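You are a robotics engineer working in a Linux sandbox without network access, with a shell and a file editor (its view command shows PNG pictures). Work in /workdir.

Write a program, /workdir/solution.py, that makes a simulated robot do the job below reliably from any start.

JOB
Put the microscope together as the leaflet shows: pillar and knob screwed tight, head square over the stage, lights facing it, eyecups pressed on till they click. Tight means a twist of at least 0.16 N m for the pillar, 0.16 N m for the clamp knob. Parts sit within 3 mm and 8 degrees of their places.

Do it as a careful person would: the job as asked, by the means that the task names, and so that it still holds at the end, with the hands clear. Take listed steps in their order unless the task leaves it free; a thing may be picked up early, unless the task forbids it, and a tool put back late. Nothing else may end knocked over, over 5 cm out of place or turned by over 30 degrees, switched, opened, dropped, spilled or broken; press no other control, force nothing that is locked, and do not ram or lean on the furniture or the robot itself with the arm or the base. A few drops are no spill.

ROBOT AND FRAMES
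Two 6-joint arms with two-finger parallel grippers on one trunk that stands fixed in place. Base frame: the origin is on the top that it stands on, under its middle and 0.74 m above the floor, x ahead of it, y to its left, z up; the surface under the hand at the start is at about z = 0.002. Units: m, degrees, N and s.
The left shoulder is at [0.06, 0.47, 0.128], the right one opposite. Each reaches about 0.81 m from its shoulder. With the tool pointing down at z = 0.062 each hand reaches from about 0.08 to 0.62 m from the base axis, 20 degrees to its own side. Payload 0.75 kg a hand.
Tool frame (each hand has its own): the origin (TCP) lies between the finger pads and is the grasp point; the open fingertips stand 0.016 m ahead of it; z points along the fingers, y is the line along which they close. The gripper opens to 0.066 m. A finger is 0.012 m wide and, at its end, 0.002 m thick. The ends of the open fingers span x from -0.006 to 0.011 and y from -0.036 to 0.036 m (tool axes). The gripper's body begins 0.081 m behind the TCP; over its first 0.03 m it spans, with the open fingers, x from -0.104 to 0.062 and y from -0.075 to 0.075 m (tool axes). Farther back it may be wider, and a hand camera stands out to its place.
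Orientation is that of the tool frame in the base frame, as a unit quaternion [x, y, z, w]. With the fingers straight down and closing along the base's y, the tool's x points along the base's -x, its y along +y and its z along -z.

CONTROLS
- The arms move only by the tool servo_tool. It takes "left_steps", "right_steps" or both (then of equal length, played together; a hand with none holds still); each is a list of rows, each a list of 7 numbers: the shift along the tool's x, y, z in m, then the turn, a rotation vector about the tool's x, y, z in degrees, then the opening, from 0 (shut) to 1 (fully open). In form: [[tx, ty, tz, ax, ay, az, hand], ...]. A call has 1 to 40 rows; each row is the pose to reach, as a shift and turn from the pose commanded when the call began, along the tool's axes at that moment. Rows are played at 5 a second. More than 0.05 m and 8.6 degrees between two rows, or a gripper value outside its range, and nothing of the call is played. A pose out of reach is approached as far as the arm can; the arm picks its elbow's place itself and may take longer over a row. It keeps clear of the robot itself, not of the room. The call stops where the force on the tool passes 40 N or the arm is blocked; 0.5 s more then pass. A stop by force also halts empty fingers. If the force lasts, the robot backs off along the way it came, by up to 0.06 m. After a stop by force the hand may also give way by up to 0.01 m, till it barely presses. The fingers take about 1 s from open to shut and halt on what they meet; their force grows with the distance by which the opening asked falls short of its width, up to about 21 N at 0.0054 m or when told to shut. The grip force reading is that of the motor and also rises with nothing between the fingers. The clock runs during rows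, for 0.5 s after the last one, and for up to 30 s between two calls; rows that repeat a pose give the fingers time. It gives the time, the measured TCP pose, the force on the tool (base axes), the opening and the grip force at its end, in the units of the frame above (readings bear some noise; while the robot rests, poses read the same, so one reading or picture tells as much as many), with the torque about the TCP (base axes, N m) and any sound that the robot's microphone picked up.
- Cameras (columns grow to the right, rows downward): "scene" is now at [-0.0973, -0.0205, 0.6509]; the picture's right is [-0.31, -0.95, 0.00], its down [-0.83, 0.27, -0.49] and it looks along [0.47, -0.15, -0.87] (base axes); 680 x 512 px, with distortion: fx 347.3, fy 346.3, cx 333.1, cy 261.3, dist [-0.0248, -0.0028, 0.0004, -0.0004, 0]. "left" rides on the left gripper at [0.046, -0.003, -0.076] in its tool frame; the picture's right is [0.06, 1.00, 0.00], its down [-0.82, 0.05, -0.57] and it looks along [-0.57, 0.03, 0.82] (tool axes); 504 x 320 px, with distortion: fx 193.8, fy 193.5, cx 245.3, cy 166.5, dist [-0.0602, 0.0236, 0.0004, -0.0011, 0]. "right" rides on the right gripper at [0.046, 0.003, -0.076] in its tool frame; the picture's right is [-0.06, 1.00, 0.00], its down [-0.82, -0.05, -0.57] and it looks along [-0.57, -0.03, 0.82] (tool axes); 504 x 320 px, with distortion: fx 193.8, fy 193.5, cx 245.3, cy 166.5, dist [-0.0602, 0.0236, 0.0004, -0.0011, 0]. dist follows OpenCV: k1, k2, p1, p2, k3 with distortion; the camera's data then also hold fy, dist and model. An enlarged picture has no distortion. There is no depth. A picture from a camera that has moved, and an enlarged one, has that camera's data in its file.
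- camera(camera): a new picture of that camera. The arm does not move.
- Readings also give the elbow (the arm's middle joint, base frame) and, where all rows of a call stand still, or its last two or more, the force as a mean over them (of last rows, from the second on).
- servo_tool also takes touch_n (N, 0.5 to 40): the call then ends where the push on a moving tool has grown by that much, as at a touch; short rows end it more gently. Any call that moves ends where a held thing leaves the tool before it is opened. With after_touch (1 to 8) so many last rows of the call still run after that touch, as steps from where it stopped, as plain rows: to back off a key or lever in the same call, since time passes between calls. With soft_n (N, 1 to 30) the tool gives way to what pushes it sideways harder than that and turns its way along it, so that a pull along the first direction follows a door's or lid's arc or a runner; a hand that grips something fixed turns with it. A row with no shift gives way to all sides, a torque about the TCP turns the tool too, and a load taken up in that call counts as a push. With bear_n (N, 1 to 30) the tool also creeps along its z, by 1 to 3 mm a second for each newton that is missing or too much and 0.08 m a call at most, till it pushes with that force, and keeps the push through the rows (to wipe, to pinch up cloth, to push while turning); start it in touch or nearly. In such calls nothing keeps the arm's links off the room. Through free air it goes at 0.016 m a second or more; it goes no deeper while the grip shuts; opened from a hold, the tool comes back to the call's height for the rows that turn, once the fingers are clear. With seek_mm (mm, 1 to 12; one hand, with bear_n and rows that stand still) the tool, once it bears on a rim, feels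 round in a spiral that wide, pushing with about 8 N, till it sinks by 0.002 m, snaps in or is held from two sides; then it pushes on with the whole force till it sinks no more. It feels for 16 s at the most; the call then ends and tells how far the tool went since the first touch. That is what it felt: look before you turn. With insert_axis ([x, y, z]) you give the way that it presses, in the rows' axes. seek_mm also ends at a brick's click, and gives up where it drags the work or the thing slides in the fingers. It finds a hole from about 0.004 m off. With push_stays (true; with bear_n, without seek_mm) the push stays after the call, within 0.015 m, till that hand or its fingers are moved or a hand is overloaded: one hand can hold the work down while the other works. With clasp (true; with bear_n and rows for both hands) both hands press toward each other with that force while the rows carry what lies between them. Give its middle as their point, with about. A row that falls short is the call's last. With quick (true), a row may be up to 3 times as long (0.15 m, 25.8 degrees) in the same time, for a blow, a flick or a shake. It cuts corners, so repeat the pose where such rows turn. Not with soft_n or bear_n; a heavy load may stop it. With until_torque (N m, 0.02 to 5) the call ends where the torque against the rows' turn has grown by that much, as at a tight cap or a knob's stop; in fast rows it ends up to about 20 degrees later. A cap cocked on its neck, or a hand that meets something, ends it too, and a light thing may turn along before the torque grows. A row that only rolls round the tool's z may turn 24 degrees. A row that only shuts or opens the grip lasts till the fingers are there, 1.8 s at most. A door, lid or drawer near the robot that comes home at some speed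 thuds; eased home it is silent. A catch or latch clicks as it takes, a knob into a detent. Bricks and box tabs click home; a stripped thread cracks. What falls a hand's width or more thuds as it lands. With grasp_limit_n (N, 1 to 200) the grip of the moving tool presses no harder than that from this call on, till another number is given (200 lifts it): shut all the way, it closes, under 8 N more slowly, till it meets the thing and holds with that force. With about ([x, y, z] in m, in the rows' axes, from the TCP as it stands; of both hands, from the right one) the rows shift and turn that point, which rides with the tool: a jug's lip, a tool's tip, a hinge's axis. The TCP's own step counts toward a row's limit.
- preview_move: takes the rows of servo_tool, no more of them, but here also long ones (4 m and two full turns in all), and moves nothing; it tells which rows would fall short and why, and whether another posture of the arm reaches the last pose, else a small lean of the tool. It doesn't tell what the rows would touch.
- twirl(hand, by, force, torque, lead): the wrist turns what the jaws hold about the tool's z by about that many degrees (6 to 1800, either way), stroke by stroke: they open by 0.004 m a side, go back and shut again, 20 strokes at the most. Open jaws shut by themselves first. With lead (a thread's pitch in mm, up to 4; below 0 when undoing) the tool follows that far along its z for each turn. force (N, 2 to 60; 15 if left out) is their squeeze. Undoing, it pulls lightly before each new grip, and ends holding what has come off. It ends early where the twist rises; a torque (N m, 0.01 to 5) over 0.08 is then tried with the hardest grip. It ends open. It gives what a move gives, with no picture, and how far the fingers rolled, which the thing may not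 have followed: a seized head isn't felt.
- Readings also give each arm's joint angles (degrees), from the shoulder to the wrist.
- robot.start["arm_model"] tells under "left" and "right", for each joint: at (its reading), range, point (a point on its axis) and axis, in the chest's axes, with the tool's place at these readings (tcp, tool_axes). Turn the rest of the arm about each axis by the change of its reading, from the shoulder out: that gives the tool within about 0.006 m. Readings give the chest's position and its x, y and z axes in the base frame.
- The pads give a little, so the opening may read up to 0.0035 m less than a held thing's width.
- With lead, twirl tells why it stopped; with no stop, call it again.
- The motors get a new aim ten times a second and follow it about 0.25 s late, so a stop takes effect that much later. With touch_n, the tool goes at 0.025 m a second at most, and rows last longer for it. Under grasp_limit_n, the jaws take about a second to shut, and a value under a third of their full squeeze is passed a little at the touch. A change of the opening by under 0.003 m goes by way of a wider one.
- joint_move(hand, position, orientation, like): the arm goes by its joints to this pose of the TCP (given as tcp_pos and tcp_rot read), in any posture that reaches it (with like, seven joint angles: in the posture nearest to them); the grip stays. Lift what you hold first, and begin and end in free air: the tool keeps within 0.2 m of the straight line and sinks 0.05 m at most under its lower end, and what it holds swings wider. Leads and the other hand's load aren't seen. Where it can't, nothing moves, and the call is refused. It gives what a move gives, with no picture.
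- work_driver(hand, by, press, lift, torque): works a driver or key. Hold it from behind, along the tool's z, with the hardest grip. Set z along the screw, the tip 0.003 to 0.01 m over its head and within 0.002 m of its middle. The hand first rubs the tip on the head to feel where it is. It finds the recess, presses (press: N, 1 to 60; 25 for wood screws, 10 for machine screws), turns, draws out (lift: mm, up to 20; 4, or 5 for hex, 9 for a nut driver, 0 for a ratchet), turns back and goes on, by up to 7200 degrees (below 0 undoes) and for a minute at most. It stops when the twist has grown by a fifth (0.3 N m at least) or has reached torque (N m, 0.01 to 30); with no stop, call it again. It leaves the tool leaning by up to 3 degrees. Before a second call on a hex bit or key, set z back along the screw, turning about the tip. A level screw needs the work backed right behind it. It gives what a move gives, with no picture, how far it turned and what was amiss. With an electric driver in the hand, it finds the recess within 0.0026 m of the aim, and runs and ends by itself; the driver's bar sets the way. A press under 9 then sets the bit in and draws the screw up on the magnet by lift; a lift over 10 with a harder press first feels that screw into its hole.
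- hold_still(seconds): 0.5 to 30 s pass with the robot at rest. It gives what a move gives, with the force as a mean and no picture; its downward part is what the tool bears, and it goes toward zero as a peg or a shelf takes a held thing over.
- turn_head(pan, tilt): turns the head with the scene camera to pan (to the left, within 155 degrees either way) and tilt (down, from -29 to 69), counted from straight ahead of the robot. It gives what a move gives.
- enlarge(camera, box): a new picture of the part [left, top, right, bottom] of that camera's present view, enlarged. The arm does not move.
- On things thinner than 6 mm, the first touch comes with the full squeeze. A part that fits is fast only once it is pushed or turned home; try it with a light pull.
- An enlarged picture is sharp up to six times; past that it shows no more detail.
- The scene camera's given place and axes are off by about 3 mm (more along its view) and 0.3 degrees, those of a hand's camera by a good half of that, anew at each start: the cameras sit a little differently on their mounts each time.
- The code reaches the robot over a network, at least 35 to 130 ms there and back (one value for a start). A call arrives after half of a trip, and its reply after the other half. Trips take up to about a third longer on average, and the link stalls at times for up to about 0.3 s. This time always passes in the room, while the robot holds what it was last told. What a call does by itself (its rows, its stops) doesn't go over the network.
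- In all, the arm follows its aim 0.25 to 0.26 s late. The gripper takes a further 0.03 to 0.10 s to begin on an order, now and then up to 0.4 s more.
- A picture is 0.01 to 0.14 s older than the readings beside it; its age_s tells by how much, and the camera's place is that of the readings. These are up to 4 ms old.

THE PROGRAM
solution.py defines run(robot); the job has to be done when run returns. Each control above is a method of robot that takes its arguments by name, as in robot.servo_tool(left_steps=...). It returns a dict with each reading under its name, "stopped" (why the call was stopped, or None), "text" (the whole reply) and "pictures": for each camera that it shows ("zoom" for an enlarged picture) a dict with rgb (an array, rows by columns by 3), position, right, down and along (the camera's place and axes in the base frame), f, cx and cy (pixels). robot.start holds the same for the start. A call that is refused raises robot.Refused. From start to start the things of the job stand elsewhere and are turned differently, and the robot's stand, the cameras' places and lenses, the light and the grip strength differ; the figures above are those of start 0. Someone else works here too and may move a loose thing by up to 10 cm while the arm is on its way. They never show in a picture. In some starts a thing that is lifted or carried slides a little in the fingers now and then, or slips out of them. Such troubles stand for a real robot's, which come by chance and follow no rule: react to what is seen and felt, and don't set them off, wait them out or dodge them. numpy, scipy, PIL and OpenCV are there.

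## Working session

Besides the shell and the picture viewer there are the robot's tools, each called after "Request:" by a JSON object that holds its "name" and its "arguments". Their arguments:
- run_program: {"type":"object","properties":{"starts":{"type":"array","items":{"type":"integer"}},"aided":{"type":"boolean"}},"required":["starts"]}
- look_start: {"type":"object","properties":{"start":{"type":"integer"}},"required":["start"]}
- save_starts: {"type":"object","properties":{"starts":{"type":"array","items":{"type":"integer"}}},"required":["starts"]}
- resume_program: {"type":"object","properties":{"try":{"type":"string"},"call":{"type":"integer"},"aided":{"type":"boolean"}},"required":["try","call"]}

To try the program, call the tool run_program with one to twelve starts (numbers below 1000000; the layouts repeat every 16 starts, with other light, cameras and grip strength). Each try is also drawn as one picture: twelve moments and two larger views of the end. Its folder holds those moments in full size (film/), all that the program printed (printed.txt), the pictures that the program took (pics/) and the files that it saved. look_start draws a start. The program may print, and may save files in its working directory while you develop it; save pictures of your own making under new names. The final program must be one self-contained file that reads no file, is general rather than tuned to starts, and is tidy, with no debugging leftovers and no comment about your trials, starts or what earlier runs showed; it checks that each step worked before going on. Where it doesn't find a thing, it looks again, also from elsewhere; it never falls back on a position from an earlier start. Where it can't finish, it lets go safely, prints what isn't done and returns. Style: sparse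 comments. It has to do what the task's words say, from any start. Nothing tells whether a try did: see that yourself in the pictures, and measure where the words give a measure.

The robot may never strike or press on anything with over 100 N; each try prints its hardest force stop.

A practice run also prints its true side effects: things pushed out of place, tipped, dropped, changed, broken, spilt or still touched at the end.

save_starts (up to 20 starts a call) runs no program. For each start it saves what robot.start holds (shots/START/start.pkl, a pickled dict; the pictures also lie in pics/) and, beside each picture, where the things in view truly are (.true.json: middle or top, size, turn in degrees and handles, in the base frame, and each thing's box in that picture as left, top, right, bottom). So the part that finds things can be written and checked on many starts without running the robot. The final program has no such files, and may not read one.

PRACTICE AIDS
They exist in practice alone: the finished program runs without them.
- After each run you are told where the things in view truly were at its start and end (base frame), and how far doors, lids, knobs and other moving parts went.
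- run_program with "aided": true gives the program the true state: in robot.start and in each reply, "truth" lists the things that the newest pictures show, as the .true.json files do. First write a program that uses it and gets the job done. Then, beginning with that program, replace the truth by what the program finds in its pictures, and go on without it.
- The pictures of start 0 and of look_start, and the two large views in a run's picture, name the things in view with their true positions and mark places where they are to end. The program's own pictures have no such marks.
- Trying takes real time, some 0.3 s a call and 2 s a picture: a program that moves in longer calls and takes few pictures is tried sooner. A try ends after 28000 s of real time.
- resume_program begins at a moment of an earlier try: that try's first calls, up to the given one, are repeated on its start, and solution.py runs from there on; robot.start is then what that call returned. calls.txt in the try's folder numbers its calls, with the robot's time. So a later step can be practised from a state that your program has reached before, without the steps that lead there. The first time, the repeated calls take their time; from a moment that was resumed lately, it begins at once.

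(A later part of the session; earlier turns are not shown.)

```bash
cd /workdir; cat src/a_geom.py src/b_kin.py src/c_mesh.py src/d_parts.py
```

```text
from functools import cached_property

import cv2
import numpy as np
from scipy.spatial import cKDTree
from scipy.spatial.transform import Rotation

MM = 0.001
EX, EY, EZ = np.eye(3)


def vec(*a):
    return np.array(a, float)


def unit(v):
    return v / (np.linalg.norm(v, axis=-1, keepdims=True) + 1e-12)


def norm(v):
    return float(np.linalg.norm(v))


def rot(axis, degrees=None):
    v = np.asarray(axis, float)
    return cv2.Rodrigues(v if degrees is None else unit(v) * np.radians(degrees))[0]


def rotvec(R):
    return Rotation.from_matrix(R[:3, :3]).as_rotvec()


def pose(R=None, p=None):
    T = np.eye(4)
    if R is not None:
        T[:3, :3] = R[:3, :3]
    if p is not None:
        T[:3, 3] = p
    return T


def shift(*p):
    return pose(p=np.ravel(p))


def inv(T):
    return pose(T[:3, :3].T, -T[:3, :3].T @ T[:3, 3])


def apply(T, points):
    return points @ T[:3, :3].T + T[:3, 3]


def gap(A, B):
    """Shift and turn (rotation vector) that take pose A to pose B, in the base's axes."""
    return np.r_[B[:3, 3] - A[:3, 3], rotvec(B[:3, :3] @ A[:3, :3].T)]


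def moved(T, d):
    return pose(rot(d[3:]) @ T[:3, :3], T[:3, 3] + d[:3])


def turned(T, axis, degrees, about=None):
    about = T[:3, 3] if about is None else about
    R = rot(axis, degrees)
    return pose(R, about - R @ about) @ T


def angle(a, b):
    return float(np.degrees(np.arccos(np.clip(unit(a) @ unit(b), -1, 1))))


def swing(a, b):
    """The least rotation that takes direction a to direction b."""
    axis = np.cross(a, b)
    if norm(axis) < 1e-9:
        axis = np.cross(a, EX if abs(unit(a)[0]) < 0.9 else EY)
    return rot(axis, angle(a, b))


def heading(v):
    return float(np.degrees(np.arctan2(v[1], v[0])))


def level(degrees):
    return vec(np.cos(np.radians(degrees)), np.sin(np.radians(degrees)), 0)


def wrap(degrees):
    return (degrees + 180) % 360 - 180


def tool_axes(along, closing):
    z = unit(along)
    y = unit(closing - z * (closing @ z))
    return np.column_stack([np.cross(y, z), y, z])


SHOULDER = {'left': vec(0.06, 0.47, 0.128), 'right': vec(0.06, -0.47, 0.128)}
UPPER_ARM, FOREARM, HAND = vec(0.06, 0, 0.3), 0.3, 0.2
LIMITS = np.array([[-175, 175], [-104, 70], [2, 178], [-175, 175], [-105, 126], [-175, 175]], float)
MIRROR = {'left': vec(-1, 1, 1, -1, 1, -1), 'right': np.ones(6)}
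FLANGE = np.column_stack([-EZ, EY, EX])


def chain(side, q):
    """The tool's pose, and each joint's place and axis, at joint angles q."""
    R0 = rot(EZ, q[0])
    R2 = R0 @ rot(EY, q[1] + q[2] - 90)
    R4 = R2 @ rot(EX, q[3]) @ rot(EY, q[4])
    shoulder = SHOULDER[side]
    elbow = shoulder + R0 @ rot(EY, q[1]) @ UPPER_ARM
    wrist = elbow + FOREARM * R2[:, 0]
    tool = pose(R4 @ rot(EX, q[5]) @ FLANGE, wrist + HAND * R4[:, 0])
    places = np.array([shoulder, shoulder, elbow, wrist, wrist, wrist])
    return tool, places, np.array([EZ, R0[:, 1], R0[:, 1], R2[:, 0], R4[:, 1], R4[:, 0]])


def joints_for(side, T):
    """Joint angles for a tool pose (elbow up, wrist bent down), or None if it is too far."""
    w = T[:3, 3] - HAND * T[:3, 2] - SHOULDER[side]
    upper, d = norm(UPPER_ARM), norm(w)
    if not 0.1 < d < upper + FOREARM - 0.002:
        return None
    lean = np.degrees(np.arctan2(UPPER_ARM[0], UPPER_ARM[2]))
    q0 = heading(w)
    q1 = np.degrees(np.arctan2(norm(w[:2]), w[2]) - np.arccos((upper ** 2 + d ** 2 - FOREARM ** 2) / (2 * upper * d))) - lean
    q2 = np.degrees(np.arccos((d ** 2 - upper ** 2 - FOREARM ** 2) / (2 * upper * FOREARM))) + lean
    M = (rot(EZ, q0) @ rot(EY, q1 + q2 - 90)).T @ T[:3, :3] @ FLANGE.T
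    return np.r_[q0, q1, q2, np.degrees([np.arctan2(M[1, 0], -M[2, 0]), np.arccos(np.clip(M[0, 0], -1, 1)),
                                         np.arctan2(M[0, 1], M[0, 2])])]


# ---------------------------------------------------------------- shapes

BLUE, BLACK, GREY, WOOD, WHITE, STEEL, ROBOT, NOTHING = range(8)


def piece(profile, colour, at=None, half=(0, 0), sides=32):
    """The surface that a profile of (r, z) points in mm sweeps round an axis, or round a rectangle."""
    if any(half):
        arc = np.linspace(0, 90, sides // 4 + 1)
        turn = np.radians(np.concatenate([arc + 90 * k for k in range(4)]))
        corner = np.repeat([[1, 1], [-1, 1], [-1, -1], [1, -1]], len(arc), 0) * vec(*half)
    else:
        turn = np.linspace(0, 2 * np.pi, sides, endpoint=False)
        corner = np.zeros((sides, 2))
    outward = np.column_stack([np.cos(turn), np.sin(turn)])
    rings = np.array([np.column_stack([(corner + r * outward) * (r != 0), 0 * turn + z]) for r, z in profile])
    if at is not None:
        rings = apply(at, rings)
    return rings * MM, np.broadcast_to(colour, len(profile) - 1)


def rod(a, b, r, colour, sides=12):
    a, b = vec(*a), vec(*b)
    return piece([(0, 0), (r, 0), (r, norm(b - a)), (0, norm(b - a))], colour, pose(swing(EZ, b - a), a), sides=sides)


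def loft(sections, colour):
    """A solid through rectangles (z, x0, x1, y0, y1) in mm, given from the lowest up."""
    rings = np.array([[(x1, y1, z), (x0, y1, z), (x0, y0, z), (x1, y0, z)] for z, x0, x1, y0, y1 in sections], float)
    caps = [np.tile(rings[k].mean(0), (1, 4, 1)) for k in (0, -1)]
    return np.concatenate([caps[0], rings, caps[1]]) * MM, [colour] * (len(sections) + 1)


def block(low, high, colour):
    return loft([(z, low[0], high[0], low[1], high[1]) for z in (low[2], high[2])], colour)


class Mesh:
    def __init__(self, *pieces):
        points, quads, colours, edges, self.groups = [], [], [], [], []
        v0 = f0 = 0
        for rings, colour in pieces:
            m, n = rings.shape[:2]
            v = v0 + np.arange(m * n).reshape(m, n)
            f = f0 + np.arange((m - 1) * n).reshape(m - 1, n)
            w = np.roll(v, -1, 1)
            points.append(rings.reshape(-1, 3))
            quads.append(np.stack([v[:-1], w[:-1], w[1:], v[1:]], -1).reshape(-1, 4))
            colours.append(np.repeat(colour, n))
            one = np.ones_like(f)
            edges.append(np.stack([v[:-1], w[:-1], np.roll(f, 1, 0), f, one], -1).reshape(-1, 5))
            edges.append(np.stack([v[:-1], v[1:], np.roll(f, 1, 1), f, 0 * one], -1).reshape(-1, 5))
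            self.groups.append(slice(f0, f0 + f.size))
            v0, f0 = v0 + v.size, f0 + f.size
        self.points, self.quads, self.colours = map(np.concatenate, (points, quads, colours))
        q = self.corners = self.points[self.quads]
        cross = np.cross(q[:, 2] - q[:, 0], q[:, 3] - q[:, 1])
        self.areas = np.linalg.norm(cross, axis=1) / 2
        self.normals = cross / (2 * self.areas[:, None] + 1e-30)
        e = np.concatenate(edges)
        self.edges = e = e[np.linalg.norm(self.points[e[:, 0]] - self.points[e[:, 1]], axis=1) > 0.05 * MM]
        bend = np.sum(self.normals[e[:, 2]] * self.normals[e[:, 3]], 1)
        self.sharp = (bend < 0.8) | (self.colours[e[:, 2]] != self.colours[e[:, 3]])
        self.balls = []
        for g in self.groups:
            p = q[g].reshape(-1, 3)
            middle = (p.min(0) + p.max(0)) / 2
            self.balls.append((middle, np.linalg.norm(p - middle, axis=1).max()))
        self.middle = (self.points.min(0) + self.points.max(0)) / 2
        self.radius = np.linalg.norm(self.points - self.middle, axis=1).max()

    def dots(self, spacing):
        """Points about that far apart all over the surface."""
        points = []
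        for a, b, c, d in self.corners[self.areas > 0]:
            s, t = (np.linspace(0, 1, int(1.5 * max(norm(e), norm(f)) / spacing) + 2) for e, f in ((b - a, c - d), (d - a, c - b)))
            s, t = s[:, None, None], t[:, None]
            points.append(((a + s * (b - a)) * (1 - t) + (d + s * (c - d)) * t).reshape(-1, 3))
        points = np.concatenate(points)
        return points[np.unique(np.round(points / spacing), axis=0, return_index=True)[1]]

    @cached_property
    def skin(self):
        return self.dots(3 * MM)

    def facing(self, eye):
        return np.sum(self.normals * (eye - self.corners[:, 0]), 1) > 0

    def cast(self, eye, rays):
        """Distance to the first face along each unit ray, and that face's number."""
        depth, face = np.full(len(rays), np.inf), np.zeros(len(rays), int)
        front = self.facing(eye)
        for group, (middle, radius) in zip(self.groups, self.balls):
            to = middle - eye
            near = np.flatnonzero(to @ to - np.maximum(rays @ to, 0) ** 2 < radius ** 2)
            faces = group.start + np.flatnonzero(front[group])
            if not len(near) or not len(faces):
                continue
            q = self.corners[faces] - eye
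            walls = np.cross(q, np.roll(q, -1, 1))
            d = rays[near]
            inside = d @ walls[:, 0].T <= 1e-15
            for k in (1, 2, 3):
                inside &= d @ walls[:, k].T <= 1e-15
            i, j = np.nonzero(inside)
            n = self.normals[faces[j]]
            t = np.sum(n * q[j, 0], 1) / np.minimum(np.sum(n * d[i], 1), -1e-9)
            order = np.argsort(-t)
            order = order[t[order] < depth[near[i[order]]]]
            depth[near[i[order]]], face[near[i[order]]] = t[order], faces[j[order]]
        return depth, face

    def outline(self, eye):
        front = self.facing(eye)
        a, b = front[self.edges[:, 2]], front[self.edges[:, 3]]
        return self.edges[(a != b) | (a & b & self.sharp), :2]


class Body:
    """A rigid thing or a camera, placed on its parent or else in the base frame."""

    def __init__(self, mesh=None, local=None, parent=None, kind=None):
        self.mesh, self.parent, self.kind = mesh, parent, kind
        self.local = np.eye(4) if local is None else local

    @property
    def T(self):
        return self.local if self.parent is None else self.parent.T @ self.local

    @T.setter
    def T(self, T):
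        self.local = T if self.parent is None else inv(self.parent.T) @ T

    @property
    def middle(self):
        return apply(self.T, self.mesh.middle)

    def attach(self, parent):
        T = self.T
        self.parent = parent
        self.T = T

    def rides_on(self, other):
        return self is other or (self.parent is not None and self.parent.rides_on(other))


def cast(bodies, eye, rays):
    """Distance, colour, normal and body number of what each ray meets first."""
    depth, colour = np.full(len(rays), np.inf), np.full(len(rays), NOTHING)
    normal, who = np.zeros((len(rays), 3)), np.full(len(rays), -1)
    for k, body in enumerate(bodies):
        T, mesh = body.T, body.mesh
        to = apply(T, mesh.middle) - eye
        near = np.flatnonzero(to @ to - np.maximum(rays @ to, 0) ** 2 < mesh.radius ** 2)
        if len(near):
            t, face = mesh.cast(apply(inv(T), eye), rays[near] @ T[:3, :3])
            first = t < depth[near]
            i, face = near[first], face[first]
            depth[i], colour[i], normal[i], who[i] = t[first], mesh.colours[face], mesh.normals[face] @ T[:3, :3].T, k
    return depth, colour, normal, who


# ---------------------------------------------------------------- the parts (sizes in mm)

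STAGE, STUD, SOCKET, TUBE = -35.1, 61.9, 54.1, 31.0
NECK = [(0, 0, 36.8), (0, 0, 54.2), (3.9, 0, 62.3), (10, 0, 64.6)]


def socket(x, y, foot, top, colour):
    walls = [piece([(r, z)], colour, shift(x, y, 0), (half - r,) * 2, 12)[0]
             for r, half, z in ((5.5, 9.9, foot), (5.5, 9.9, top), (0.8, 6.7, top), (0.1, 5.2, top - 1.5), (0.1, 5.2, foot))]
    return np.concatenate(walls), [colour] * 4


MESHES = {
    'base': Mesh(
        piece([(0, 0), (21.6, 0), (21.6, 17), (0, 17)], WHITE, half=(48.4, 71.4), sides=16),
        piece([(36, 17), (36, 21), (32, 21), (30.5, 19.5), (30.5, 18.5), (0, 18.5)], [WHITE] * 4 + [BLACK], shift(0, STAGE, 0)),
        piece([(20.2, 17), (20.2, 20), (4.6, 20), (4.6, 30), (0, 30)], [WHITE, WHITE, STEEL, STEEL], shift(0, STUD, 0), sides=24),
        *[socket(x, STAGE, 17, 28.4, BLACK) for x in (-SOCKET, SOCKET)]),
    'plate': Mesh(piece([(0, 0), (29.8, 0), (29.8, 8), (0, 8)], BLUE, sides=48)),
    'light': Mesh(
        block((-4.75, -4.75, 0), (4.75, 4.75, 10), STEEL),
        piece([(0, 10), (7.8, 10), (7.8, 33.9), (5, 36.8), (0, 36.8)], BLACK, sides=24),
        *[rod(a, b, 2.8, STEEL) for a, b in zip(NECK, NECK[1:])],
        piece([(0, 0), (4.4, 0), (6.9, 4.1), (6.9, 14.8), (5, 14.8), (0, 14.8)], [BLACK] * 4 + [STEEL],
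              pose(rot(EY, 128), (9.2, 0, 64.8)), sides=24)),
    'pillar': Mesh(piece([(0, 0), (15, 0), (15, 95), (10, 95), (10, 138), (3.6, 138), (3.6, 148), (0, 148)], STEEL)),
    'bracket': Mesh(
        piece([(10.2, 0), (17, 0), (17, 44.5), (10.2, 44.5), (10.2, 0)], WHITE, shift(0, STUD - STAGE, 0)),
        piece([(25.3, 13.5), (31, 13.5), (31, 30), (25.3, 30), (25.3, 13.5)], WHITE),
        block((-15.8, 28.4, 1), (15.8, 82.5, 43.4), WHITE),
        *[rod((s * 15.9, 47.3, 23.6), (s * 28.5, 47.3, 23.6), 13.8, BLACK, 24) for s in (-1, 1)]),
    'knob': Mesh(piece([(0, 0), (9.9, 0), (9.9, 12.1), (16.6, 12.1), (16.6, 23), (0, 23)], BLACK)),
    'head': Mesh(
        piece([(0, 0), (24.3, 0), (24.3, 10.5), (24.3, 15), (24.3, 42.3)], [BLACK, BLACK, WOOD, BLACK]),
        piece([(0, 42.3), (16, 42.3), (16, 74.6), (11, 79.7), (0, 79.7)], WHITE, half=(32, 11.5), sides=16),
        *[piece([(14.9, 79.7), (14.9, 103), (12.6, 103), (11.6, 101), (11.6, 81), (0, 81)], BLACK, shift(x, 0, 0))
          for x in (-TUBE, TUBE)]),
    'eyepiece': Mesh(piece([(0, 0), (11.35, 0), (11.35, 18.8), (14.7, 18.8), (14.7, 32.8), (12.9, 32.8), (12.9, 37.3),
                            (11.8, 39.2), (8, 39.2), (0, 39.2)], [STEEL] * 2 + [BLACK] * 6 + [BLUE])),
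    'eyecup': Mesh(piece([(13.8, 0), (16.5, 0), (16.5, 5), (19, 18.8), (15.5, 18.8), (13.8, 5), (13.8, 0)],
                         [GREY, BLACK, BLACK, GREY, GREY, GREY])),
    'rack': Mesh(
        piece([(0, 0), (3, 0), (3, 10), (0, 10)], WOOD, half=(25, 82), sides=8),
        *[socket(0, y, 10, 22, WOOD) for y in (-55, 7)], rod((0, 62, 10), (0, 62, 22), 5, WOOD)),
}
COUNT = {'base': 1, 'head': 1, 'bracket': 1, 'rack': 1, 'pillar': 1, 'plate': 1, 'eyepiece': 2, 'eyecup': 2, 'knob': 1, 'light': 2}
ROUND = ('plate', 'pillar', 'knob', 'eyepiece', 'eyecup')

# The directions in a part that can point up when it rests: the usual ones, and those after a fall.
USUAL = {kind: [EZ] for kind in COUNT} | {
    'pillar': [EZ, vec(1, 0, 0)],
    'light': [vec(-0.96, 0, 0.28)] + [vec(x, s * y, z) for x, y, z in ((-0.07, 1, 0.02), (-0.7, 0.7, 0.1), (0.6, 0.8, 0)) for s in (-1, 1)]}
FALLEN = {
    'eyepiece': [vec(1, 0, -0.17), vec(1, 0, 0), -EZ], 'eyecup': [vec(1, 0, -0.13), -EZ], 'knob': [vec(1, 0, -0.5), EX, -EZ],
    'head': [EY, -EY, -EZ], 'bracket': [-EZ, vec(1, 0.15, 0), vec(-1, 0.15, 0)]}

FINGER = [(-81, -25, 22, 5.7, 21.5), (-61, -25, 23, 5.7, 21.5), (-54, -26, 29, 5, 21), (-47, -24, 27, 4.4, 19),
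          (-41, -22, 20.5, 3.8, 17), (16.3, -2.5, 7.7, 0, 2.6)]
FINGERS = [Mesh(loft(FINGER, ROBOT)), Mesh(loft([(z, x0, x1, -y1, -y0) for z, x0, x1, y0, y1 in FINGER], ROBOT))]
TIPS = [Mesh(loft(FINGER[-2:], ROBOT)), Mesh(loft([(z, x0, x1, -y1, -y0) for z, x0, x1, y0, y1 in FINGER[-2:]], ROBOT))]
PALM = Mesh(block((-32, -75, -111), (32, 75, -81), ROBOT), block((30, -16, -111), (62, 16, -64), ROBOT),
            block((-104, -30, -155), (-30, 30, -88), ROBOT), block((-45, -45, -240), (45, 45, -111), ROBOT))


def resting(kind, up, yaw=0.0, at=(0, 0), floor=0.001):
    """The pose of a part that lies on the floor with its middle over a point."""
    mesh, R = MESHES[kind], rot(EZ, yaw) @ swing(up, EZ)
    return pose(R, np.r_[at[:2] - (R @ mesh.middle)[:2], floor - (mesh.points @ R[2]).min()])
```

```bash
cd /workdir; cat src/e_view.py src/f_scan.py
```

```text
# ---------------------------------------------------------------- pictures

def ramp(x, zero, one):
    return np.clip((x - zero) / (one - zero), 0, 1)


def camera_pose(picture):
    u, _, vt = np.linalg.svd(np.column_stack([picture['right'], picture['down'], picture['along']]))
    return pose(u @ vt, picture['position'])


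def white_of(picture):
    rgb = picture['rgb'][::3, ::3].reshape(-1, 3).astype(float)
    grey = rgb[np.ptp(rgb, axis=1) < 0.17 * rgb.max(1)]
    level_ = grey.sum(1)
    return np.median(grey[level_ > 0.85 * np.percentile(level_, 97)], axis=0)


def likeness(rgb):
    """How well white-balanced colours fit each of the materials, from 0 to 1."""
    r, g, b = rgb[..., 0], rgb[..., 1], rgb[..., 2]
    high, low = np.maximum(np.maximum(r, g), b), np.minimum(np.minimum(r, g), b)
    tint = (high - low) / (high + 0.1)
    black = ramp(high, 0.58, 0.36) * ramp(high - low, 0.15, 0.07)
    blue = ramp((b - r) / (b + 0.1), 0.1, 0.22) * ramp((b - g) / (b + 0.1), 0.0, 0.08)
    steel = ramp(high, 0.15, 0.3) * (0.4 + 0.6 * ramp(tint, 0.5, 0.3))
    white = ramp(high, 0.3, 0.5) * ramp(tint, 0.4, 0.25)
    grey = ramp(high, 0.75, 0.55) * ramp(high - low, 0.14, 0.07)
    wood = ramp((r - b) / (r + 0.1), 0.2, 0.35)
    return np.stack([blue, black, grey, wood, white, steel, black, np.ones_like(r)], -1)


def view_of(picture, camera, white):
    rgb, f, centre = picture['rgb'], picture['f'], vec(picture['cx'], picture['cy'])
    if picture.get('dist') is not None:
        lens = [np.array([[f, 0, centre[0]], [0, fy, centre[1]], [0, 0, 1]]) for fy in (picture.get('fy', f), f)]
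        rgb = cv2.undistort(rgb, lens[0], np.asarray(picture['dist'], float), None, lens[1])
    return View(cv2.GaussianBlur((rgb / white).astype(np.float32), (0, 0), 0.7), f, centre, camera)


class View:
    """A white-balanced picture without distortion, and the camera that took it."""

    def __init__(self, rgb, f, centre, camera):
        self.rgb, self.f, self.centre, self.camera = rgb, f, centre, camera
        self.K = np.array([[f, 0, centre[0]], [0, f, centre[1]], [0, 0, 1]])
        self.size = vec(rgb.shape[1], rgb.shape[0])

    @property
    def eye(self):
        return self.camera.T[:3, 3]

    def project(self, points):
        c = apply(inv(self.camera.T), points)
        return self.centre + self.f * c[..., :2] / np.maximum(c[..., 2:], 1e-3)

    def rays(self, pixels):
        xy = (pixels - self.centre) / self.f
        return unit(np.concatenate([xy, np.ones_like(xy[..., :1])], -1)) @ self.camera.T[:3, :3].T

    def shows(self, pixels, border=3):
        return np.all((pixels >= border) & (pixels < self.size - 1 - border), -1)

    def sample(self, pixels):
        p = pixels.astype(np.float32)
        return cv2.remap(self.rgb, p[..., 0], p[..., 1], cv2.INTER_LINEAR, borderMode=cv2.BORDER_REPLICATE)

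    def scale(self, point):
        """Pixels to the metre at that point."""
        return self.f / max(apply(inv(self.camera.T), point)[2], 0.02)


class Outline:
    """Points on the edges of a body that a view should show, with the material on either side."""

    def __init__(self, view, body, others=(), spacing=6.0, most=350):
        self.view, self.body = view, body
        T, eye, mesh = body.T, view.eye, body.mesh
        edges = mesh.outline(apply(inv(T), eye))
        ends = apply(T, mesh.points[edges])
        pixels = view.project(ends)
        ahead = np.all((ends - eye) @ view.camera.T[:3, 2] > 0.01, 1)
        ahead &= np.all((pixels.max(1) > 0) & (pixels.min(1) < view.size), 1)
        along = pixels[:, 1] - pixels[:, 0]
        length = np.minimum(np.linalg.norm(along, axis=1), view.size[0]) * ahead
        total = np.r_[0, np.cumsum(length)]
        marks = np.arange(0.5, total[-1], max(spacing, total[-1] / most))
        k = np.searchsorted(total, marks) - 1
        share = ((marks - total[k]) / length[k])[:, None]
        points = ends[k, 0] * (1 - share) + ends[k, 1] * share
        at, normal = view.project(points), unit(along[k]) @ np.array([[0, 1], [-1, 0]])
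        bodies = [body] + [b for b in others if b is not body]
        rays = view.rays(np.concatenate([at, at - 1.5 * normal, at + 1.5 * normal]))
        depth, colour, face, who = (a.reshape((3, -1) + a.shape[1:]) for a in cast(bodies, eye, rays))
        distance = np.linalg.norm(points - eye, axis=1)
        keep = view.shows(at) & (depth[0] > distance - 0.6 * MM)
        keep &= np.all((who[1:] <= 0) | (depth[1:] > distance - 3 * MM), 0)
        same = colour[1] == colour[2]
        with np.errstate(invalid='ignore'):
            smooth = (np.sum(face[1] * face[2], 1) > 0.85) & (np.abs(depth[1] - depth[2]) < 3 * MM)
        keep &= ~(same & (smooth | (colour[1] == NOTHING)))
        self.edges, self.share = edges[k][keep], share[keep]
        self.local, self.at, self.normal = apply(inv(T), points[keep]), at[keep], normal[keep]
        self.sides = np.where(colour[1:, keep] == ROBOT, BLACK, colour[1:, keep])
        self.faint = self.sides[0] == self.sides[1]

    def search(self, reach):
        """Finds up to four likely edges along each point's normal."""
        steps = np.arange(-int(reach) - 4, int(reach) + 5)
        n = len(self.at)
        self.offsets, self.weights = np.zeros((n, 4)), np.zeros((n, 4))
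        if not n:
            return
        line = self.at[:, None] + steps[:, None] * self.normal[:, None]
        side = self.normal[:, None, ::-1] * vec(-1.2, 1.2)
        rgb = (self.view.sample(line - side) + self.view.sample(line) + self.view.sample(line + side)) / 3
        slope = np.linalg.norm(rgb[:, 2:] - rgb[:, :-2], axis=2)
        before, here, after = slope[:, 1:-3], slope[:, 2:-2], slope[:, 3:-1]
        i, j = np.nonzero((here > before) & (here >= after) & self.view.shows(line[:, 3:-3], 1))
        a, b = (rgb[i, j] + rgb[i, j + 1]) / 2, (rgb[i, j + 5] + rgb[i, j + 6]) / 2
        weight = np.zeros(here.shape)
        weight[i, j] = edge_weight(a, b, here[i, j], self.sides[0][i], self.sides[1][i])
        offset = steps[3:-3] + 0.5 * (before - after) / np.minimum(before - 2 * here + after, -1e-6)
        best = np.argsort(-weight * np.exp(-0.3 * (steps[3:-3] / reach) ** 2), 1)[:, :4]
        self.offsets, self.weights = np.take_along_axis(offset, best, 1), np.take_along_axis(weight, best, 1)

    def match(self, width):
        """Each point's way to its edge in pixels, and the trust in it."""
        now = np.sum((self.view.project(apply(self.body.T, self.local)) - self.at) * self.normal, 1)
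        way = self.offsets - now[:, None]
        w = self.weights ** 2 * np.exp(-0.5 * (way / width) ** 2)
        total = w.sum(1)
        return (w * way).sum(1) / (total + 1e-9), total / (total + 0.15) * np.where(self.faint, 0.4, 1)

    def support(self, width):
        """How many of the clear edge points were found, and how many there are."""
        return ramp(self.match(width)[1][~self.faint], 0.1, 0.6).sum(), int((~self.faint).sum())


def edge_weight(a, b, slope, first, second):
    k = np.arange(len(a))
    like_a, like_b = likeness(a), likeness(b)
    same = first == second
    contrast = slope / (0.25 + (a + b).mean(1) / 2)
    weight = ramp(contrast, 0.015, np.where(same, 0.15, 0.25)) ** 0.7
    weight *= (0.1 + 0.9 * like_a[k, first]) * (0.1 + 0.9 * like_b[k, second])
    rise = (b - a).mean(1) / (slope + 1e-6)
    dark = (first == BLACK) * 1.0 - (second == BLACK)
    weight *= np.where(dark == 0, 1, ramp(rise * dark, -0.1, 0.25))
    for material in (BLUE, BLACK, WOOD):
        weight *= 1 - 0.6 * ~same * ((first == material) * like_b[:, material] + (second == material) * like_a[:, material])
    return weight


def slopes(outline, bodies):
    """Pixels that each outline point moves along its normal, for a shift and turn of each body."""
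    view = outline.view
    C = view.camera.T
    points = apply(outline.body.T, outline.local)
    c = apply(inv(C), points)
    n = outline.normal
    g = np.column_stack([n, -np.sum(n * c[:, :2], 1) / c[:, 2]]) * (view.f / c[:, 2:]) @ C[:3, :3].T
    J = np.zeros((len(points), 6 * len(bodies)))
    for k, body in enumerate(bodies):
        sign = outline.body.rides_on(body) * 1.0 - view.camera.rides_on(body)
        if sign:
            J[:, 6 * k:6 * k + 6] = sign * np.column_stack([g, np.cross(points - body.T[:3, 3], g)])
    return J, g


def doubt(mm, degrees, axes=None):
    """Information matrix of a pose known to so many mm and degrees, along the given axes."""
    sigma = np.r_[np.broadcast_to(mm, 3) * MM, np.radians(np.broadcast_to(degrees, 3))]
    A = np.kron(np.eye(2), np.eye(3) if axes is None else axes[:3, :3])
    return A @ np.diag(sigma ** -2.0) @ A.T


def fit(views, bodies, free, others=(), reaches=(6, 2.5, 1.2), priors=None, most=350):
    """Moves the free bodies (a dict of their information matrices) till the outlines lie on the pictures' edges.

    Reaches are in mm. Returns the share of the outlines that was found, and the covariance of the free poses."""
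    movers = list(free)
    start = {b: (priors or {}).get(b, b.local) for b in movers}
    scene = list(bodies) + [b for b in others if b not in bodies]
    for reach in reaches:
        outlines = [Outline(v, b, scene, most=most) for v in views for b in bodies]
        for o in outlines:
            o.scale = o.view.scale(o.body.middle) * MM
            o.reach = float(np.clip(reach * o.scale, 3, 70))
            o.search(o.reach)
        for width in (0.6, 0.5, 0.4, 0.3, 0.25, 0.2):
            H, rhs = np.zeros((6 * len(movers),) * 2), np.zeros(6 * len(movers))
            for k, b in enumerate(movers):
                s = slice(6 * k, 6 * k + 6)
                H[s, s] = free[b]
                rhs[s] = free[b] @ gap(b.T, start[b] if b.parent is None else b.parent.T @ start[b])
            for o in outlines:
                if len(o.at):
                    blur = max(width * o.reach, 0.9)
                    way, trust = o.match(blur)
                    J = slopes(o, movers)[0]
                    w = trust / (1.0 + (0.3 * o.scale) ** 2 + (0.7 * blur) ** 2)
                    H += J.T @ (J * w[:, None])
                    rhs += J.T @ (w * way)
            step = np.linalg.solve(H, rhs) if movers else ()
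            locals_ = []
            for k, b in enumerate(movers):
                T = moved(b.T, step[6 * k:6 * k + 6])
                locals_.append(T if b.parent is None else inv(b.parent.T) @ T)
            for b, local in zip(movers, locals_):
                b.local = local
    found, sought = np.sum([o.support(max(1.2, 0.35 * o.scale)) for o in outlines], 0)
    return found / (sought + 5), np.linalg.inv(H)


# ---------------------------------------------------------------- finding parts

MAP_SCALE = 1100
DOWN = np.column_stack([-EY, -EX, -EZ])


def map_of(views, area):
    """The views of one camera, joined as if it had looked straight down at the area (x0, x1, y0, y1)."""
    x0, x1, y0, y1 = area
    eye = views[0].eye
    size = int((y1 - y0) * MAP_SCALE), int((x1 - x0) * MAP_SCALE)
    top = View(np.zeros((size[1], size[0], 3), np.float32), eye[2] * MAP_SCALE,
               vec(y1 - eye[1], x1 - eye[0]) * MAP_SCALE, Body(local=pose(DOWN, eye)))
    top.seen = np.zeros(size[::-1], bool)
    for view in views:
        H = view.K @ view.camera.T[:3, :3].T @ DOWN @ np.linalg.inv(top.K)
        rgb, seen = (cv2.warpPerspective(a, H, size, flags=cv2.INTER_LINEAR | cv2.WARP_INVERSE_MAP)
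                     for a in (view.rgb, np.ones(view.rgb.shape[:2], np.float32)))
        seen = seen > 0.999
        top.rgb[seen] = rgb[seen]
        top.seen |= seen
    return top


def edge_maps(top):
    """For each material and each of 16 directions, how well an edge of it shows near each pixel."""
    gx, gy = (cv2.Sobel(top.rgb, -1, *d) / 4 for d in ((1, 0), (0, 1)))
    xx, yy, xy = (np.sum(a * b, 2) for a, b in ((gx, gx), (gy, gy), (gx, gy)))
    slope = np.sqrt((xx + yy + np.hypot(xx - yy, 2 * xy)) / 2) * cv2.erode(top.seen.astype(np.uint8), np.ones((7, 7)))
    v, u = np.nonzero(slope > 0.04)
    turn = np.arctan2(2 * xy[v, u], (xx - yy)[v, u]) / 2
    at, normal = np.column_stack([u, v]), np.column_stack([np.cos(turn), np.sin(turn)])
    pick = lambda a, k: a[tuple(np.clip(np.round(at + k * normal), 0, top.size - 1).astype(int).T[::-1])]
    ridge = slope[v, u] >= np.maximum(pick(slope, 1), pick(slope, -1))
    sides = pick(top.rgb, -2.3)[ridge], pick(top.rgb, 2.3)[ridge]
    v, u, turn = v[ridge], u[ridge], turn[ridge] * 8 / np.pi
    maps = np.zeros((ROBOT, 16) + slope.shape, np.uint8)
    for material in range(ROBOT):
        for flip in (0, 1):
            weight = edge_weight(sides[flip], sides[1 - flip], slope[v, u], np.full(len(v), material), np.full(len(v), NOTHING))
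            for k in (-1, 0, 1):
                way = np.round(turn).astype(int) + k
                maps[material, (way + 8 * flip) % 16, v, u] = 255 * weight * ramp(np.abs(way - turn), 1.6, 0.7)
        for layer in maps[material]:
            layer[:] = np.maximum(cv2.dilate(layer, np.ones((3, 3))), cv2.dilate(layer, np.ones((7, 7))) // 4 * 3)
    return maps


def scan(top, maps, kind, ups, area, most):
    """The likeliest poses of a part in the area, from laying its outline over the edge maps."""
    mesh, eye = MESHES[kind], top.eye
    step = 0.003 if mesh.radius < 0.05 else 0.004
    x, y = np.meshgrid(np.arange(area[0], area[1], step), np.arange(area[2], area[3], step))
    spots = ((eye[1] - y) + 1j * (eye[0] - x)).ravel().astype(np.complex64)
    probe = View(np.empty((4000, 4000, 0)), top.f, vec(2000, 2000), top.camera)
    height, width = maps.shape[2:]
    band = np.round(np.abs(spots) / (0.25 * eye[2]) - 0.5)
    found = []
    for up in ups:
        still = kind in ROUND and abs(up[2]) == 1
        yaws = [0] if still else np.linspace(0, 360, int(np.clip(900 * mesh.radius, 24, 80)), endpoint=False)
        for b in np.unique(band):
            radius, here = (b + 0.5) * 0.25 * eye[2], spots[band == b]
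            far, outward = np.abs(here), here / (np.abs(here) + 1e-9)
            turn = np.angle(here) * 8 / np.pi
            for yaw in yaws:
                body = Body(mesh, resting(kind, up, yaw, eye[:2] - (0, radius)))
                o = Outline(probe, body, spacing=3, most=120)
                k = np.flatnonzero(~o.faint)
                k = k[np.argsort(np.arange(len(k)) * 0.618 % 1)]
                points = apply(body.T, o.local[k]) - eye
                offset = (-points[:, 1] - radius - 1j * points[:, 0]).astype(np.complex64)
                gain = (-top.f / points[:, 2]).astype(np.float32)
                way = np.arctan2(o.normal[k, 1], o.normal[k, 0]) * 8 / np.pi + 8 * (o.sides[0, k] > o.sides[1, k]) + 32.5
                material = o.sides[:, k].min(0)
                alive, total = np.arange(len(here)), np.zeros(len(here))
                for part, need in ((slice(0, 5), 0.25), (slice(5, 16), 0.35), (slice(16, None), 0.4)):
                    p = (far[alive, None] + offset[part]) * gain[part] * outward[alive, None]
                    u = np.clip(p.real + top.centre[0] + 0.5, 0, width - 1).astype(int)
                    v = np.clip(p.imag + top.centre[1] + 0.5, 0, height - 1).astype(int)
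                    total[alive] += maps[material[part], (turn[alive, None] + way[part]).astype(int) & 15, v, u].sum(1)
                    alive = alive[total[alive] > need * 255 * min(part.stop or len(k), len(k))]
                for i in alive[np.argsort(-total[alive])[:40]]:
                    found.append((total[i] / 255 / len(k), up, yaw - turn[i] * 22.5, eye[:2] - (here[i].imag, here[i].real)))
    poses = []
    for _, up, yaw, at in sorted(found, key=lambda f: -f[0])[:1500]:
        T = resting(kind, up, yaw, at)
        if all(apart(kind, T, other) > 0.012 for other in poses):
            poses.append(T)
            if len(poses) == most:
                break
    return poses


def apart(kind, A, B):
    """How far the farthest point of a part moves from one pose to the other."""
    points = MESHES[kind].points[::7]
    if kind in ROUND:
        points = points * EZ
    return float(np.linalg.norm(apply(A, points) - apply(B, points), axis=1).max())


def colour_share(view, body, others):
    """How much of the body's visible surface has its proper colour, and how much of it is in view."""
    points = apply(body.T, body.mesh.skin[::max(1, len(body.mesh.skin) // 300)])
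    at = view.project(points)
    rays = view.rays(at)
    _, colour, _, who = cast([body] + [b for b in others if b is not body], view.eye, rays)
    mine = (who == 0) & view.shows(at)
    if not mine.any():
        return 0.0, 0.0
    return float(likeness(view.sample(at[None, mine])[0])[np.arange(mine.sum()), colour[mine]].mean()), float(mine.mean())


def quality(view, body, others):
    """From 0 to 1: how well the view bears out that the body is where it is thought to be."""
    o = Outline(view, body, others, spacing=4)
    if len(o.at) < 12:
        return 0.0
    width = max(1.2, 0.4 * view.scale(body.middle) * MM)
    o.search(3 * width)
    found = ramp(o.match(width)[1] / np.where(o.faint, 0.4, 1), 0.1, 0.7)
    weight = np.where(o.faint, 0.3, 1)
    colours, visible = colour_share(view, body, others)
    return float(found @ weight / (weight.sum() + 2) * ramp(colours, 0.3, 0.85) * ramp(visible, -0.5, 0.6))


def lying_doubt(body):
    """What is known of a part's pose from its lying on the table, or on something low."""
    if body.kind == 'light' or body.T[2, 2] < 0.9:
        along = unit(body.T[:3, 2] * (1, 1, 0) + 1e-6)
        return doubt((6, 6, 2), (25, 6, 20), np.column_stack([along, np.cross(EZ, along), EZ]))
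    tilt = 1.5 if body.kind in ROUND else 0.3
    return doubt((6, 6, 0.7), (tilt, tilt, 20))


def detect(top, wanted, known, area, ups=USUAL):
    """Bodies for the wanted kinds, the plainest ones first."""
    maps, offers = edge_maps(top), []
    for kind in dict.fromkeys(wanted):
        for T in scan(top, maps, kind, ups.get(kind, []), area, 24 if kind == 'light' else 8):
            body = Body(MESHES[kind], T, kind=kind)
            fit([top], [body], {body: lying_doubt(body)}, known, (4, 2.5, 1.5), most=150)
            offers.append(body)
    wanted, bodies = list(wanted), []
    while offers:
        others = known + bodies
        scores = [quality(top, b, others) for b in offers]
        best = offers[int(np.argmax([s * (1 + 2 * b.mesh.radius) for s, b in zip(scores, offers)]))]
        best.score = scores[offers.index(best)]
        if best.score < 0.45:
            break
        offers.remove(best)
        if not any(overlap(best, b) for b in others):
            bodies.append(best)
            wanted.remove(best.kind)
        offers = [b for b in offers if b.kind in wanted]
    return bodies


def overlap(a, b):
    """Whether two bodies claim the same room."""
    if norm(a.middle - b.middle) > a.mesh.radius + b.mesh.radius:
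        return False
    if a.mesh.radius > b.mesh.radius:
        a, b = b, a
    near = cKDTree(apply(b.T, b.mesh.skin)).query(apply(a.T, a.mesh.skin))[0]
    return np.mean(near < 0.004) > (0.3 if a.kind != 'light' or b.kind == 'light' else 0.5)
```

```bash
cd /workdir; cat src/g_arm.py src/h_plan.py
```

```text
# ---------------------------------------------------------------- the arms

WIDEST = 0.066
PLAY = vec(0.36, 0.5, 0.58, 0.25, 0.18, 0.37)  # degrees by which friction keeps each joint behind its aim
SAG = vec(0, -0.65, -0.55, 0.1, 0, 0)


class Trouble(Exception):
    pass


def zoom_box(view, points, border):
    at = view.project(points)
    low, high = np.maximum(at.min(0) - border, 0), np.minimum(at.max(0) + border, view.size)
    return [int(v) for v in np.r_[low, high]] if np.all(high - low > 12) else None


class Eye(Body):
    """One of the robot's cameras, on the head or on an arm."""

    def __init__(self, robot, name, picture, arm=None):
        super().__init__(parent=arm and arm.hand)
        self.robot, self.name, self.arm = robot, name, arm
        self.T, self.white = camera_pose(picture), white_of(picture)
        self.lens, self.mount = view_of(picture, self, self.white), self.local

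    def view(self, balance=False):
        picture = self.robot.camera(camera=self.name)['pictures'][self.name]
        if balance:
            self.white = white_of(picture)
        if self.arm:
            self.arm.note(camera_pose(picture) @ inv(self.mount))
        return view_of(picture, self, self.white)

    def zoom(self, points, border=8):
        """A list with an enlarged view of the points, or with none if they are out of sight."""
        box = zoom_box(self.lens, points, border)
        return [view_of(self.robot.enlarge(camera=self.name, box=box)['pictures']['zoom'], self, self.white)] if box else []


class Arm:
    """An arm, with a running estimate of how its true joints and hand differ from their readings."""

    def __init__(self, robot, side):
        self.robot, self.side = robot, side
        self.hand = Body(PALM)
        self.fingers = [Body(mesh, parent=self.hand) for mesh in FINGERS]
        self.error = np.zeros(12)
        self.spread = np.diag(np.r_[1.2, 1.2, 1.5, 2.2, 2.5, 2.5, [3 * MM] * 3, [0.006] * 3] ** 2)
        self.q, self.play, self.held, self.opening, self.calibrated = None, np.zeros(6), None, WIDEST, False
        self.read(robot.start)
        self.eye = Eye(robot, side, robot.start['pictures'][side], self)

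    @property
    def T(self):
        return self.hand.T

    def true(self, q):
        return moved(chain(self.side, q + self.error[:6])[0], self.error[6:])

    def joints(self, T, margin=1.0):
        """The readings at which the hand truly has this pose, or None if it can't."""
        q = joints_for(self.side, moved(T, -self.error[6:]))
        if q is not None:
            q = q - self.error[:6]
            if np.all((q > LIMITS[:, 0] + margin) & (q < LIMITS[:, 1] - margin)) and q[4] > 8:
                return q
        return None

    def note(self, T):
        q = joints_for(self.side, T)
        if q is None:
            raise Trouble(f'the {self.side} arm is stretched out')
        if self.q is not None:
            travel = np.abs(q - self.q)
            self.spread += np.diag(np.r_[0.03 ** 2 * (travel + travel.mean()), np.repeat([0.1 * MM, 0.0002], 3) ** 2 * (travel.sum() + 10)])
            self.play = np.clip(self.play + self.q - q, -PLAY, PLAY)
        self.q, self.hand.T = q, self.true(q)

    def read(self, reply):
        self.note(pose(Rotation.from_quat(reply[self.side + '_tcp_rot']).as_matrix(), reply[self.side + '_tcp_pos']))
        self.width = reply[self.side + '_grip_width']
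        for finger, sign in zip(self.fingers, (1, -1)):
            finger.local = shift(0, sign * self.width / 2, 0)
        return reply

    def slopes(self):
        T, places, axes = chain(self.side, self.q + self.error[:6])
        return np.hstack([np.radians(np.vstack([np.cross(axes, T[:3, 3] - places).T, axes.T])), np.eye(6)])

    def doubt(self):
        A = self.slopes()
        return np.linalg.inv(A @ self.spread @ A.T)

    def learn(self, covariance):
        """Takes up the hand's pose as the pictures have just shown it."""
        A, seen = self.slopes(), self.T
        before = A @ self.spread @ A.T
        gain = self.spread @ A.T @ np.linalg.inv(before)
        self.error += gain @ gap(self.true(self.q), seen)
        self.error[6:] += gap(self.true(self.q), seen)
        self.spread += gain @ (covariance + np.linalg.inv(doubt(0.4, 0.12)) - before) @ gain.T

    def servo(self, rows, **options):
        return self.read(self.robot.servo_tool(**{self.side + '_steps': [[float(v) for v in row] for row in rows]}, **options))

    def stay(self, rows=1, **options):
        return self.servo([[0] * 6 + [self.opening / WIDEST]] * rows, **options)

    def grip(self, opening):
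        self.opening = min(opening, WIDEST)
        return self.stay(2)

    def follow(self, path, **options):
        """Plays joint angles, a row each, aiming ahead of the joints' friction."""
        while len(path):
            part, path = path[:20], path[20:]
            start, before, play, rows = self.q, self.q, self.play, []
            origin = inv(chain(self.side, start + play + SAG)[0])
            for q in part:
                play = np.clip(play + 8 * (q - before), -PLAY, PLAY)
                step, before = origin @ chain(self.side, q + play + SAG)[0], q
                rows.append(np.r_[step[:3, 3], np.degrees(rotvec(step)), self.opening / WIDEST])
            reply = self.servo(rows, **options)
            driven = (np.abs(self.q - start) > 0.25) & (np.abs(play) == PLAY)
            self.play = np.where(driven, play, np.clip(before + play - self.q, -PLAY, PLAY))
            if reply['stopped']:
                if options:
                    break
                raise Trouble(f'the {self.side} arm was stopped: {reply["stopped"]}')
        return reply

    def paced(self, stations, stride):
        """Rows through the joint angles of the stations, with a gentle start and end."""
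        fine = np.concatenate([np.linspace(a, b, int(np.abs(b - a).max() / 4) + 2) for a, b in zip(stations, stations[1:])])
        poses = [chain(self.side, q)[0] for q in fine]
        steps = np.array([gap(a, b) for a, b in zip(poses, poses[1:])])
        cost = np.maximum(np.linalg.norm(steps[:, :3], axis=1) / stride, np.degrees(np.linalg.norm(steps[:, 3:], axis=1)) / 6.5)
        way = np.r_[0, np.cumsum(cost + 1e-9)]
        speeds = np.r_[0.5, np.ones(int(way[-1])), 0.5] if way[-1] > 0.2 else np.ones(1)
        marks = np.cumsum(speeds) / speeds.sum() * way[-1]
        return np.column_stack([np.interp(marks, way, column) for column in fine.T])

    def line(self, A, B, margin=1.0):
        """Joint angles along the straight line between two poses, or None."""
        d = gap(A, B)
        stations = [self.joints(moved(A, d * s), margin) for s in np.linspace(0, 1, int(norm(d[:3]) / 0.015) + 2)]
        if any(q is None for q in stations) or np.abs(np.diff(stations, axis=0)).max() > 45:
            return None
        return stations

    def glide(self, T, stride=0.015, **options):
        stations = self.line(self.T, T, -5)
        if stations is None:
            raise Trouble(f'the {self.side} arm has no straight way')
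        return self.follow(self.paced([self.q] + stations[1:], stride), **options)

    def settle(self, T, mm=0.8, point=np.zeros(3)):
        """Brings a point that rides on the hand to its place."""
        for _ in range(5):
            miss = apply(T, point) - apply(self.T, point)
            if norm(miss * (1, 1, 0.6)) < mm * MM and np.degrees(norm(gap(self.T, T)[3:])) < max(mm, 0.8):
                break
            self.glide(T)


# ---------------------------------------------------------------- planning

TABLE, TIP = 0.002, 16.0
FINGER_DOTS = [np.vstack([p[p[:, 2] > -0.02], q[q[:, 2] <= -0.02]]) for p, q in ((m.skin, m.dots(6 * MM)) for m in FINGERS)]
PALM_DOTS = PALM.dots(11 * MM)
ROBOT_DOTS = Mesh(
    piece([(50, 0), (50, 20), (28, 20), (28, 600)], ROBOT),
    *[piece([(105, 0), (105, 25), (68, 25), (68, 170), (0, 170)], ROBOT, shift(1000 * p * (1, 1, 0))) for p in SHOULDER.values()]).dots(6 * MM)

# Where each part may be pinched: the point (mm), the width there, and how far the fingertips may reach past the point.
PINCHES = {
    'plate': [((0, 0, 6), 59.6, (3.0,))],
    'light': [((0, 0, z), 15.6, (7.0, 4.5, 2.5)) for z in (23, 27, 19)],
    'pillar': [((0, 0, 83), 30, (13.0,)), ((0, 0, 62), 30, (10.0, 7.0))],
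    'bracket': [((0, 74, 30), 31.6, (10.0,))],
    'knob': [((0, 0, 17.5), 33.2, (7.0,))],
    'head': [((0, 0, 66), 55, (6.5,))],
    'eyepiece': [((0, 0, 27), 29.4, (6.0,))],
    'eyecup': [((0, 0, 14), 38, (8.0,))],
}
SCREWED = ('pillar', 'knob')


class Grasp:
    def __init__(self, point, width, closing, lean, depth, cost):
        self.point, self.closing, self.lean, self.depth, self.cost = vec(*point), closing, lean, depth, cost
        self.width, self.opening = width * MM, min(width * MM + 0.016, WIDEST)
        self.tool = self.frame(closing)

    def frame(self, closing):
        R = tool_axes(rot(closing, self.lean) @ -EZ, closing)
        return pose(R, (self.point - R @ (1.0, 0, TIP - self.depth)) * MM)

    def tool_at(self, part):
        """The tool's pose for the part as it now lies, with the fingertips clear of what it lies on."""
        closing = self.closing
        if part.kind in ROUND + ('light',) and abs(part.T[2, 2]) < 0.9:
            across = unit(np.cross(part.T[2, :3], EZ))
            closing = across * np.sign(across @ closing)
        T = part.T @ self.frame(closing)
        short = lowest(part) + 1.5 * MM - apply(T, finger_dots(self.opening))[:, 2].min()
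        return backed(T, max(short, 0) / -T[2, 2])


def lowest(body):
    return apply(body.T, body.mesh.points)[:, 2].min()


def grasps(part):
    closings = [EY] if part.kind in ROUND else [EY, -EY] if part.kind == 'head' else [EX, -EX]
    if part.kind == 'light':
        across = unit(np.cross(part.T[2, :3], EZ))
        closings = [across, -across] if part.T[2, 2] < 0.9 else [level(a) for a in range(0, 360, 45)]
    return [Grasp(point, width, closing, lean, depth, 0.15 * rank + 0.25 * k)
            for rank, (point, width, depths) in enumerate(PINCHES[part.kind]) for k, depth in enumerate(depths)
            for closing in closings for lean in np.arange(-180, 180, 7.5)]


def finger_dots(width):
    return np.vstack([dots + sign * EY * width / 2 for dots, sign in zip(FINGER_DOTS, (1, -1))])


def twins(kind, T):
    """The poses in which a part looks just the same."""
    if kind not in ROUND:
        return [T, T @ pose(rot(EZ, 180))] if kind == 'head' else [T]
    if abs(T[2, 2]) > 0.9:
        return [T @ pose(rot(EZ, a)) for a in range(0, 360, 15)]
    return [T @ pose(rot(EZ, heading(T[2, :3]) + a)) for a in (0, 180)]


def backed(T, distance):
    return T @ shift(0, 0, -distance)


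def raised(T, height):
    return shift(0, 0, height) @ T


class Room:
    """Tells how far a hand and its load stay from everything else."""

    def __init__(self, bodies, walls):
        self.tree = cKDTree(np.vstack([walls, ROBOT_DOTS] + [apply(b.T, b.mesh.skin) for b in bodies]), balanced_tree=False)

    def free(self, points, most=0.03):
        return min(self.tree.query(points, distance_upper_bound=most)[0].min(), most)

    def around(self, arm, q, widths, floor=TABLE):
        """The clearance of the fingers, and of the rest of the arm."""
        T, places, _ = chain(arm.side, q + arm.error[:6])
        T = moved(T, arm.error[6:])
        fingers, palm = apply(T, np.vstack([finger_dots(w) for w in widths])), apply(T, PALM_DOTS)
        forearm = self.free(np.linspace(places[2], places[3], 10), 0.09) - 0.05
        return (self.free(fingers, 0.02) if fingers[:, 2].min() > floor + 1.4 * MM else 0.0,
                min(self.free(palm, 0.04) - 0.004, palm[:, 2].min() - TABLE, forearm))


def stance_cost(room, arm, T, grasp, ways, floor, watcher):
    """How awkward it is for the arm to work at this tool pose and to leave it by these ways."""
    tilt = angle(T[:3, 2], -EZ)
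    if tilt > 62:
        return np.inf
    stances = [arm.joints(P, 6) for P in [T] + ways]
    if any(q is None for q in stances) or np.ptp(stances, axis=0).max() > 45:
        return np.inf
    q = np.array(stances)
    cost = (tilt / 40) ** 2 + 0.3 * (q[0, 3] / 90) ** 2 + 0.3 * (q[0, 5] / 150) ** 4
    cost += 3 * ramp(q[:, 4].min(), 35, 10) + 3 * ramp(q[:, 2].min(), 40, 15)
    fingers, rest = room.around(arm, stances[0], (grasp.opening, (grasp.opening + grasp.width) / 2, grasp.width), floor)
    for P in ways:
        for s in (0.4, 1):
            middle = arm.joints(moved(T, gap(T, P) * s))
            clear = (0, 0) if middle is None else room.around(arm, middle, (grasp.opening,), floor)
            fingers, rest = min(fingers, clear[0]), min(rest, clear[1])
        if fingers < 1.3 * MM or rest < 6 * MM:
            return np.inf
    cost += 3 * ramp(fingers, 8 * MM, 1 * MM) ** 2 + 3 * ramp(rest, 22 * MM, 5 * MM) ** 2
    sights = apply(T, np.array([[x, y, 0.012] for x in (-0.012, 0.012) for y in (-0.012, 0.012)]))
    return cost + 0.8 * np.mean(cast([Body(PALM, T)], watcher, unit(sights - watcher))[3] >= 0)


def route(room, arm, T, load):
    """Joint stations from where the arm is to a pose, lifted as far as it takes to pass everything."""
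    end, best = arm.joints(T), (0.0, None)
    if end is None:
        raise Trouble(f'the {arm.side} arm does not reach')

    def above(P, height):
        Q = raised(P, max(height - P[2, 3], 0))
        inward = unit((SHOULDER[arm.side] - P[:3, 3]) * (1, 1, 0))
        for pull in np.arange(0, 0.2, 0.02):
            q = arm.joints(shift(inward * pull) @ Q)
            if q is not None and q[2] > 22 or pull == 0 and height <= P[2, 3]:
                return q
        return None

    def clearance(q):
        clear = min(room.around(arm, q, (max(arm.opening, arm.width),)))
        P = arm.true(q)
        points = apply(P, np.vstack([load, [0, 0, TIP * MM]]))
        return min(clear, room.free(points), points[:, 2].min() - TABLE)

    ends = [(arm.T, clearance(arm.q)), (T, clearance(end))]
    for height in np.r_[0, np.arange(min(arm.T[2, 3], T[2, 3]) + 0.03, 0.45, 0.035)]:
        stations = [arm.q, above(arm.T, height), above(T, height), end]
        if any(q is None for q in stations) or max(np.abs(stations[k] - stations[k + 1]).max() for k in (0, 2)) > 100:
            continue
        share = 1.0
        for q in arm.paced(stations, 0.02):
            place = arm.true(q)[:3, 3]
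            need = min([0.018] + [0.7 * clear + 0.2 * norm(place - P[:3, 3]) for P, clear in ends])
            share = min(share, clearance(q) / max(need, 1e-4))
            if share < best[0]:
                break
        if share >= 1:
            return stations
        best = max(best, (share, stations), key=lambda b: b[0])
    if best[0] < 0.5:
        raise Trouble(f'the {arm.side} arm has no clear way')
    return best[1]
```

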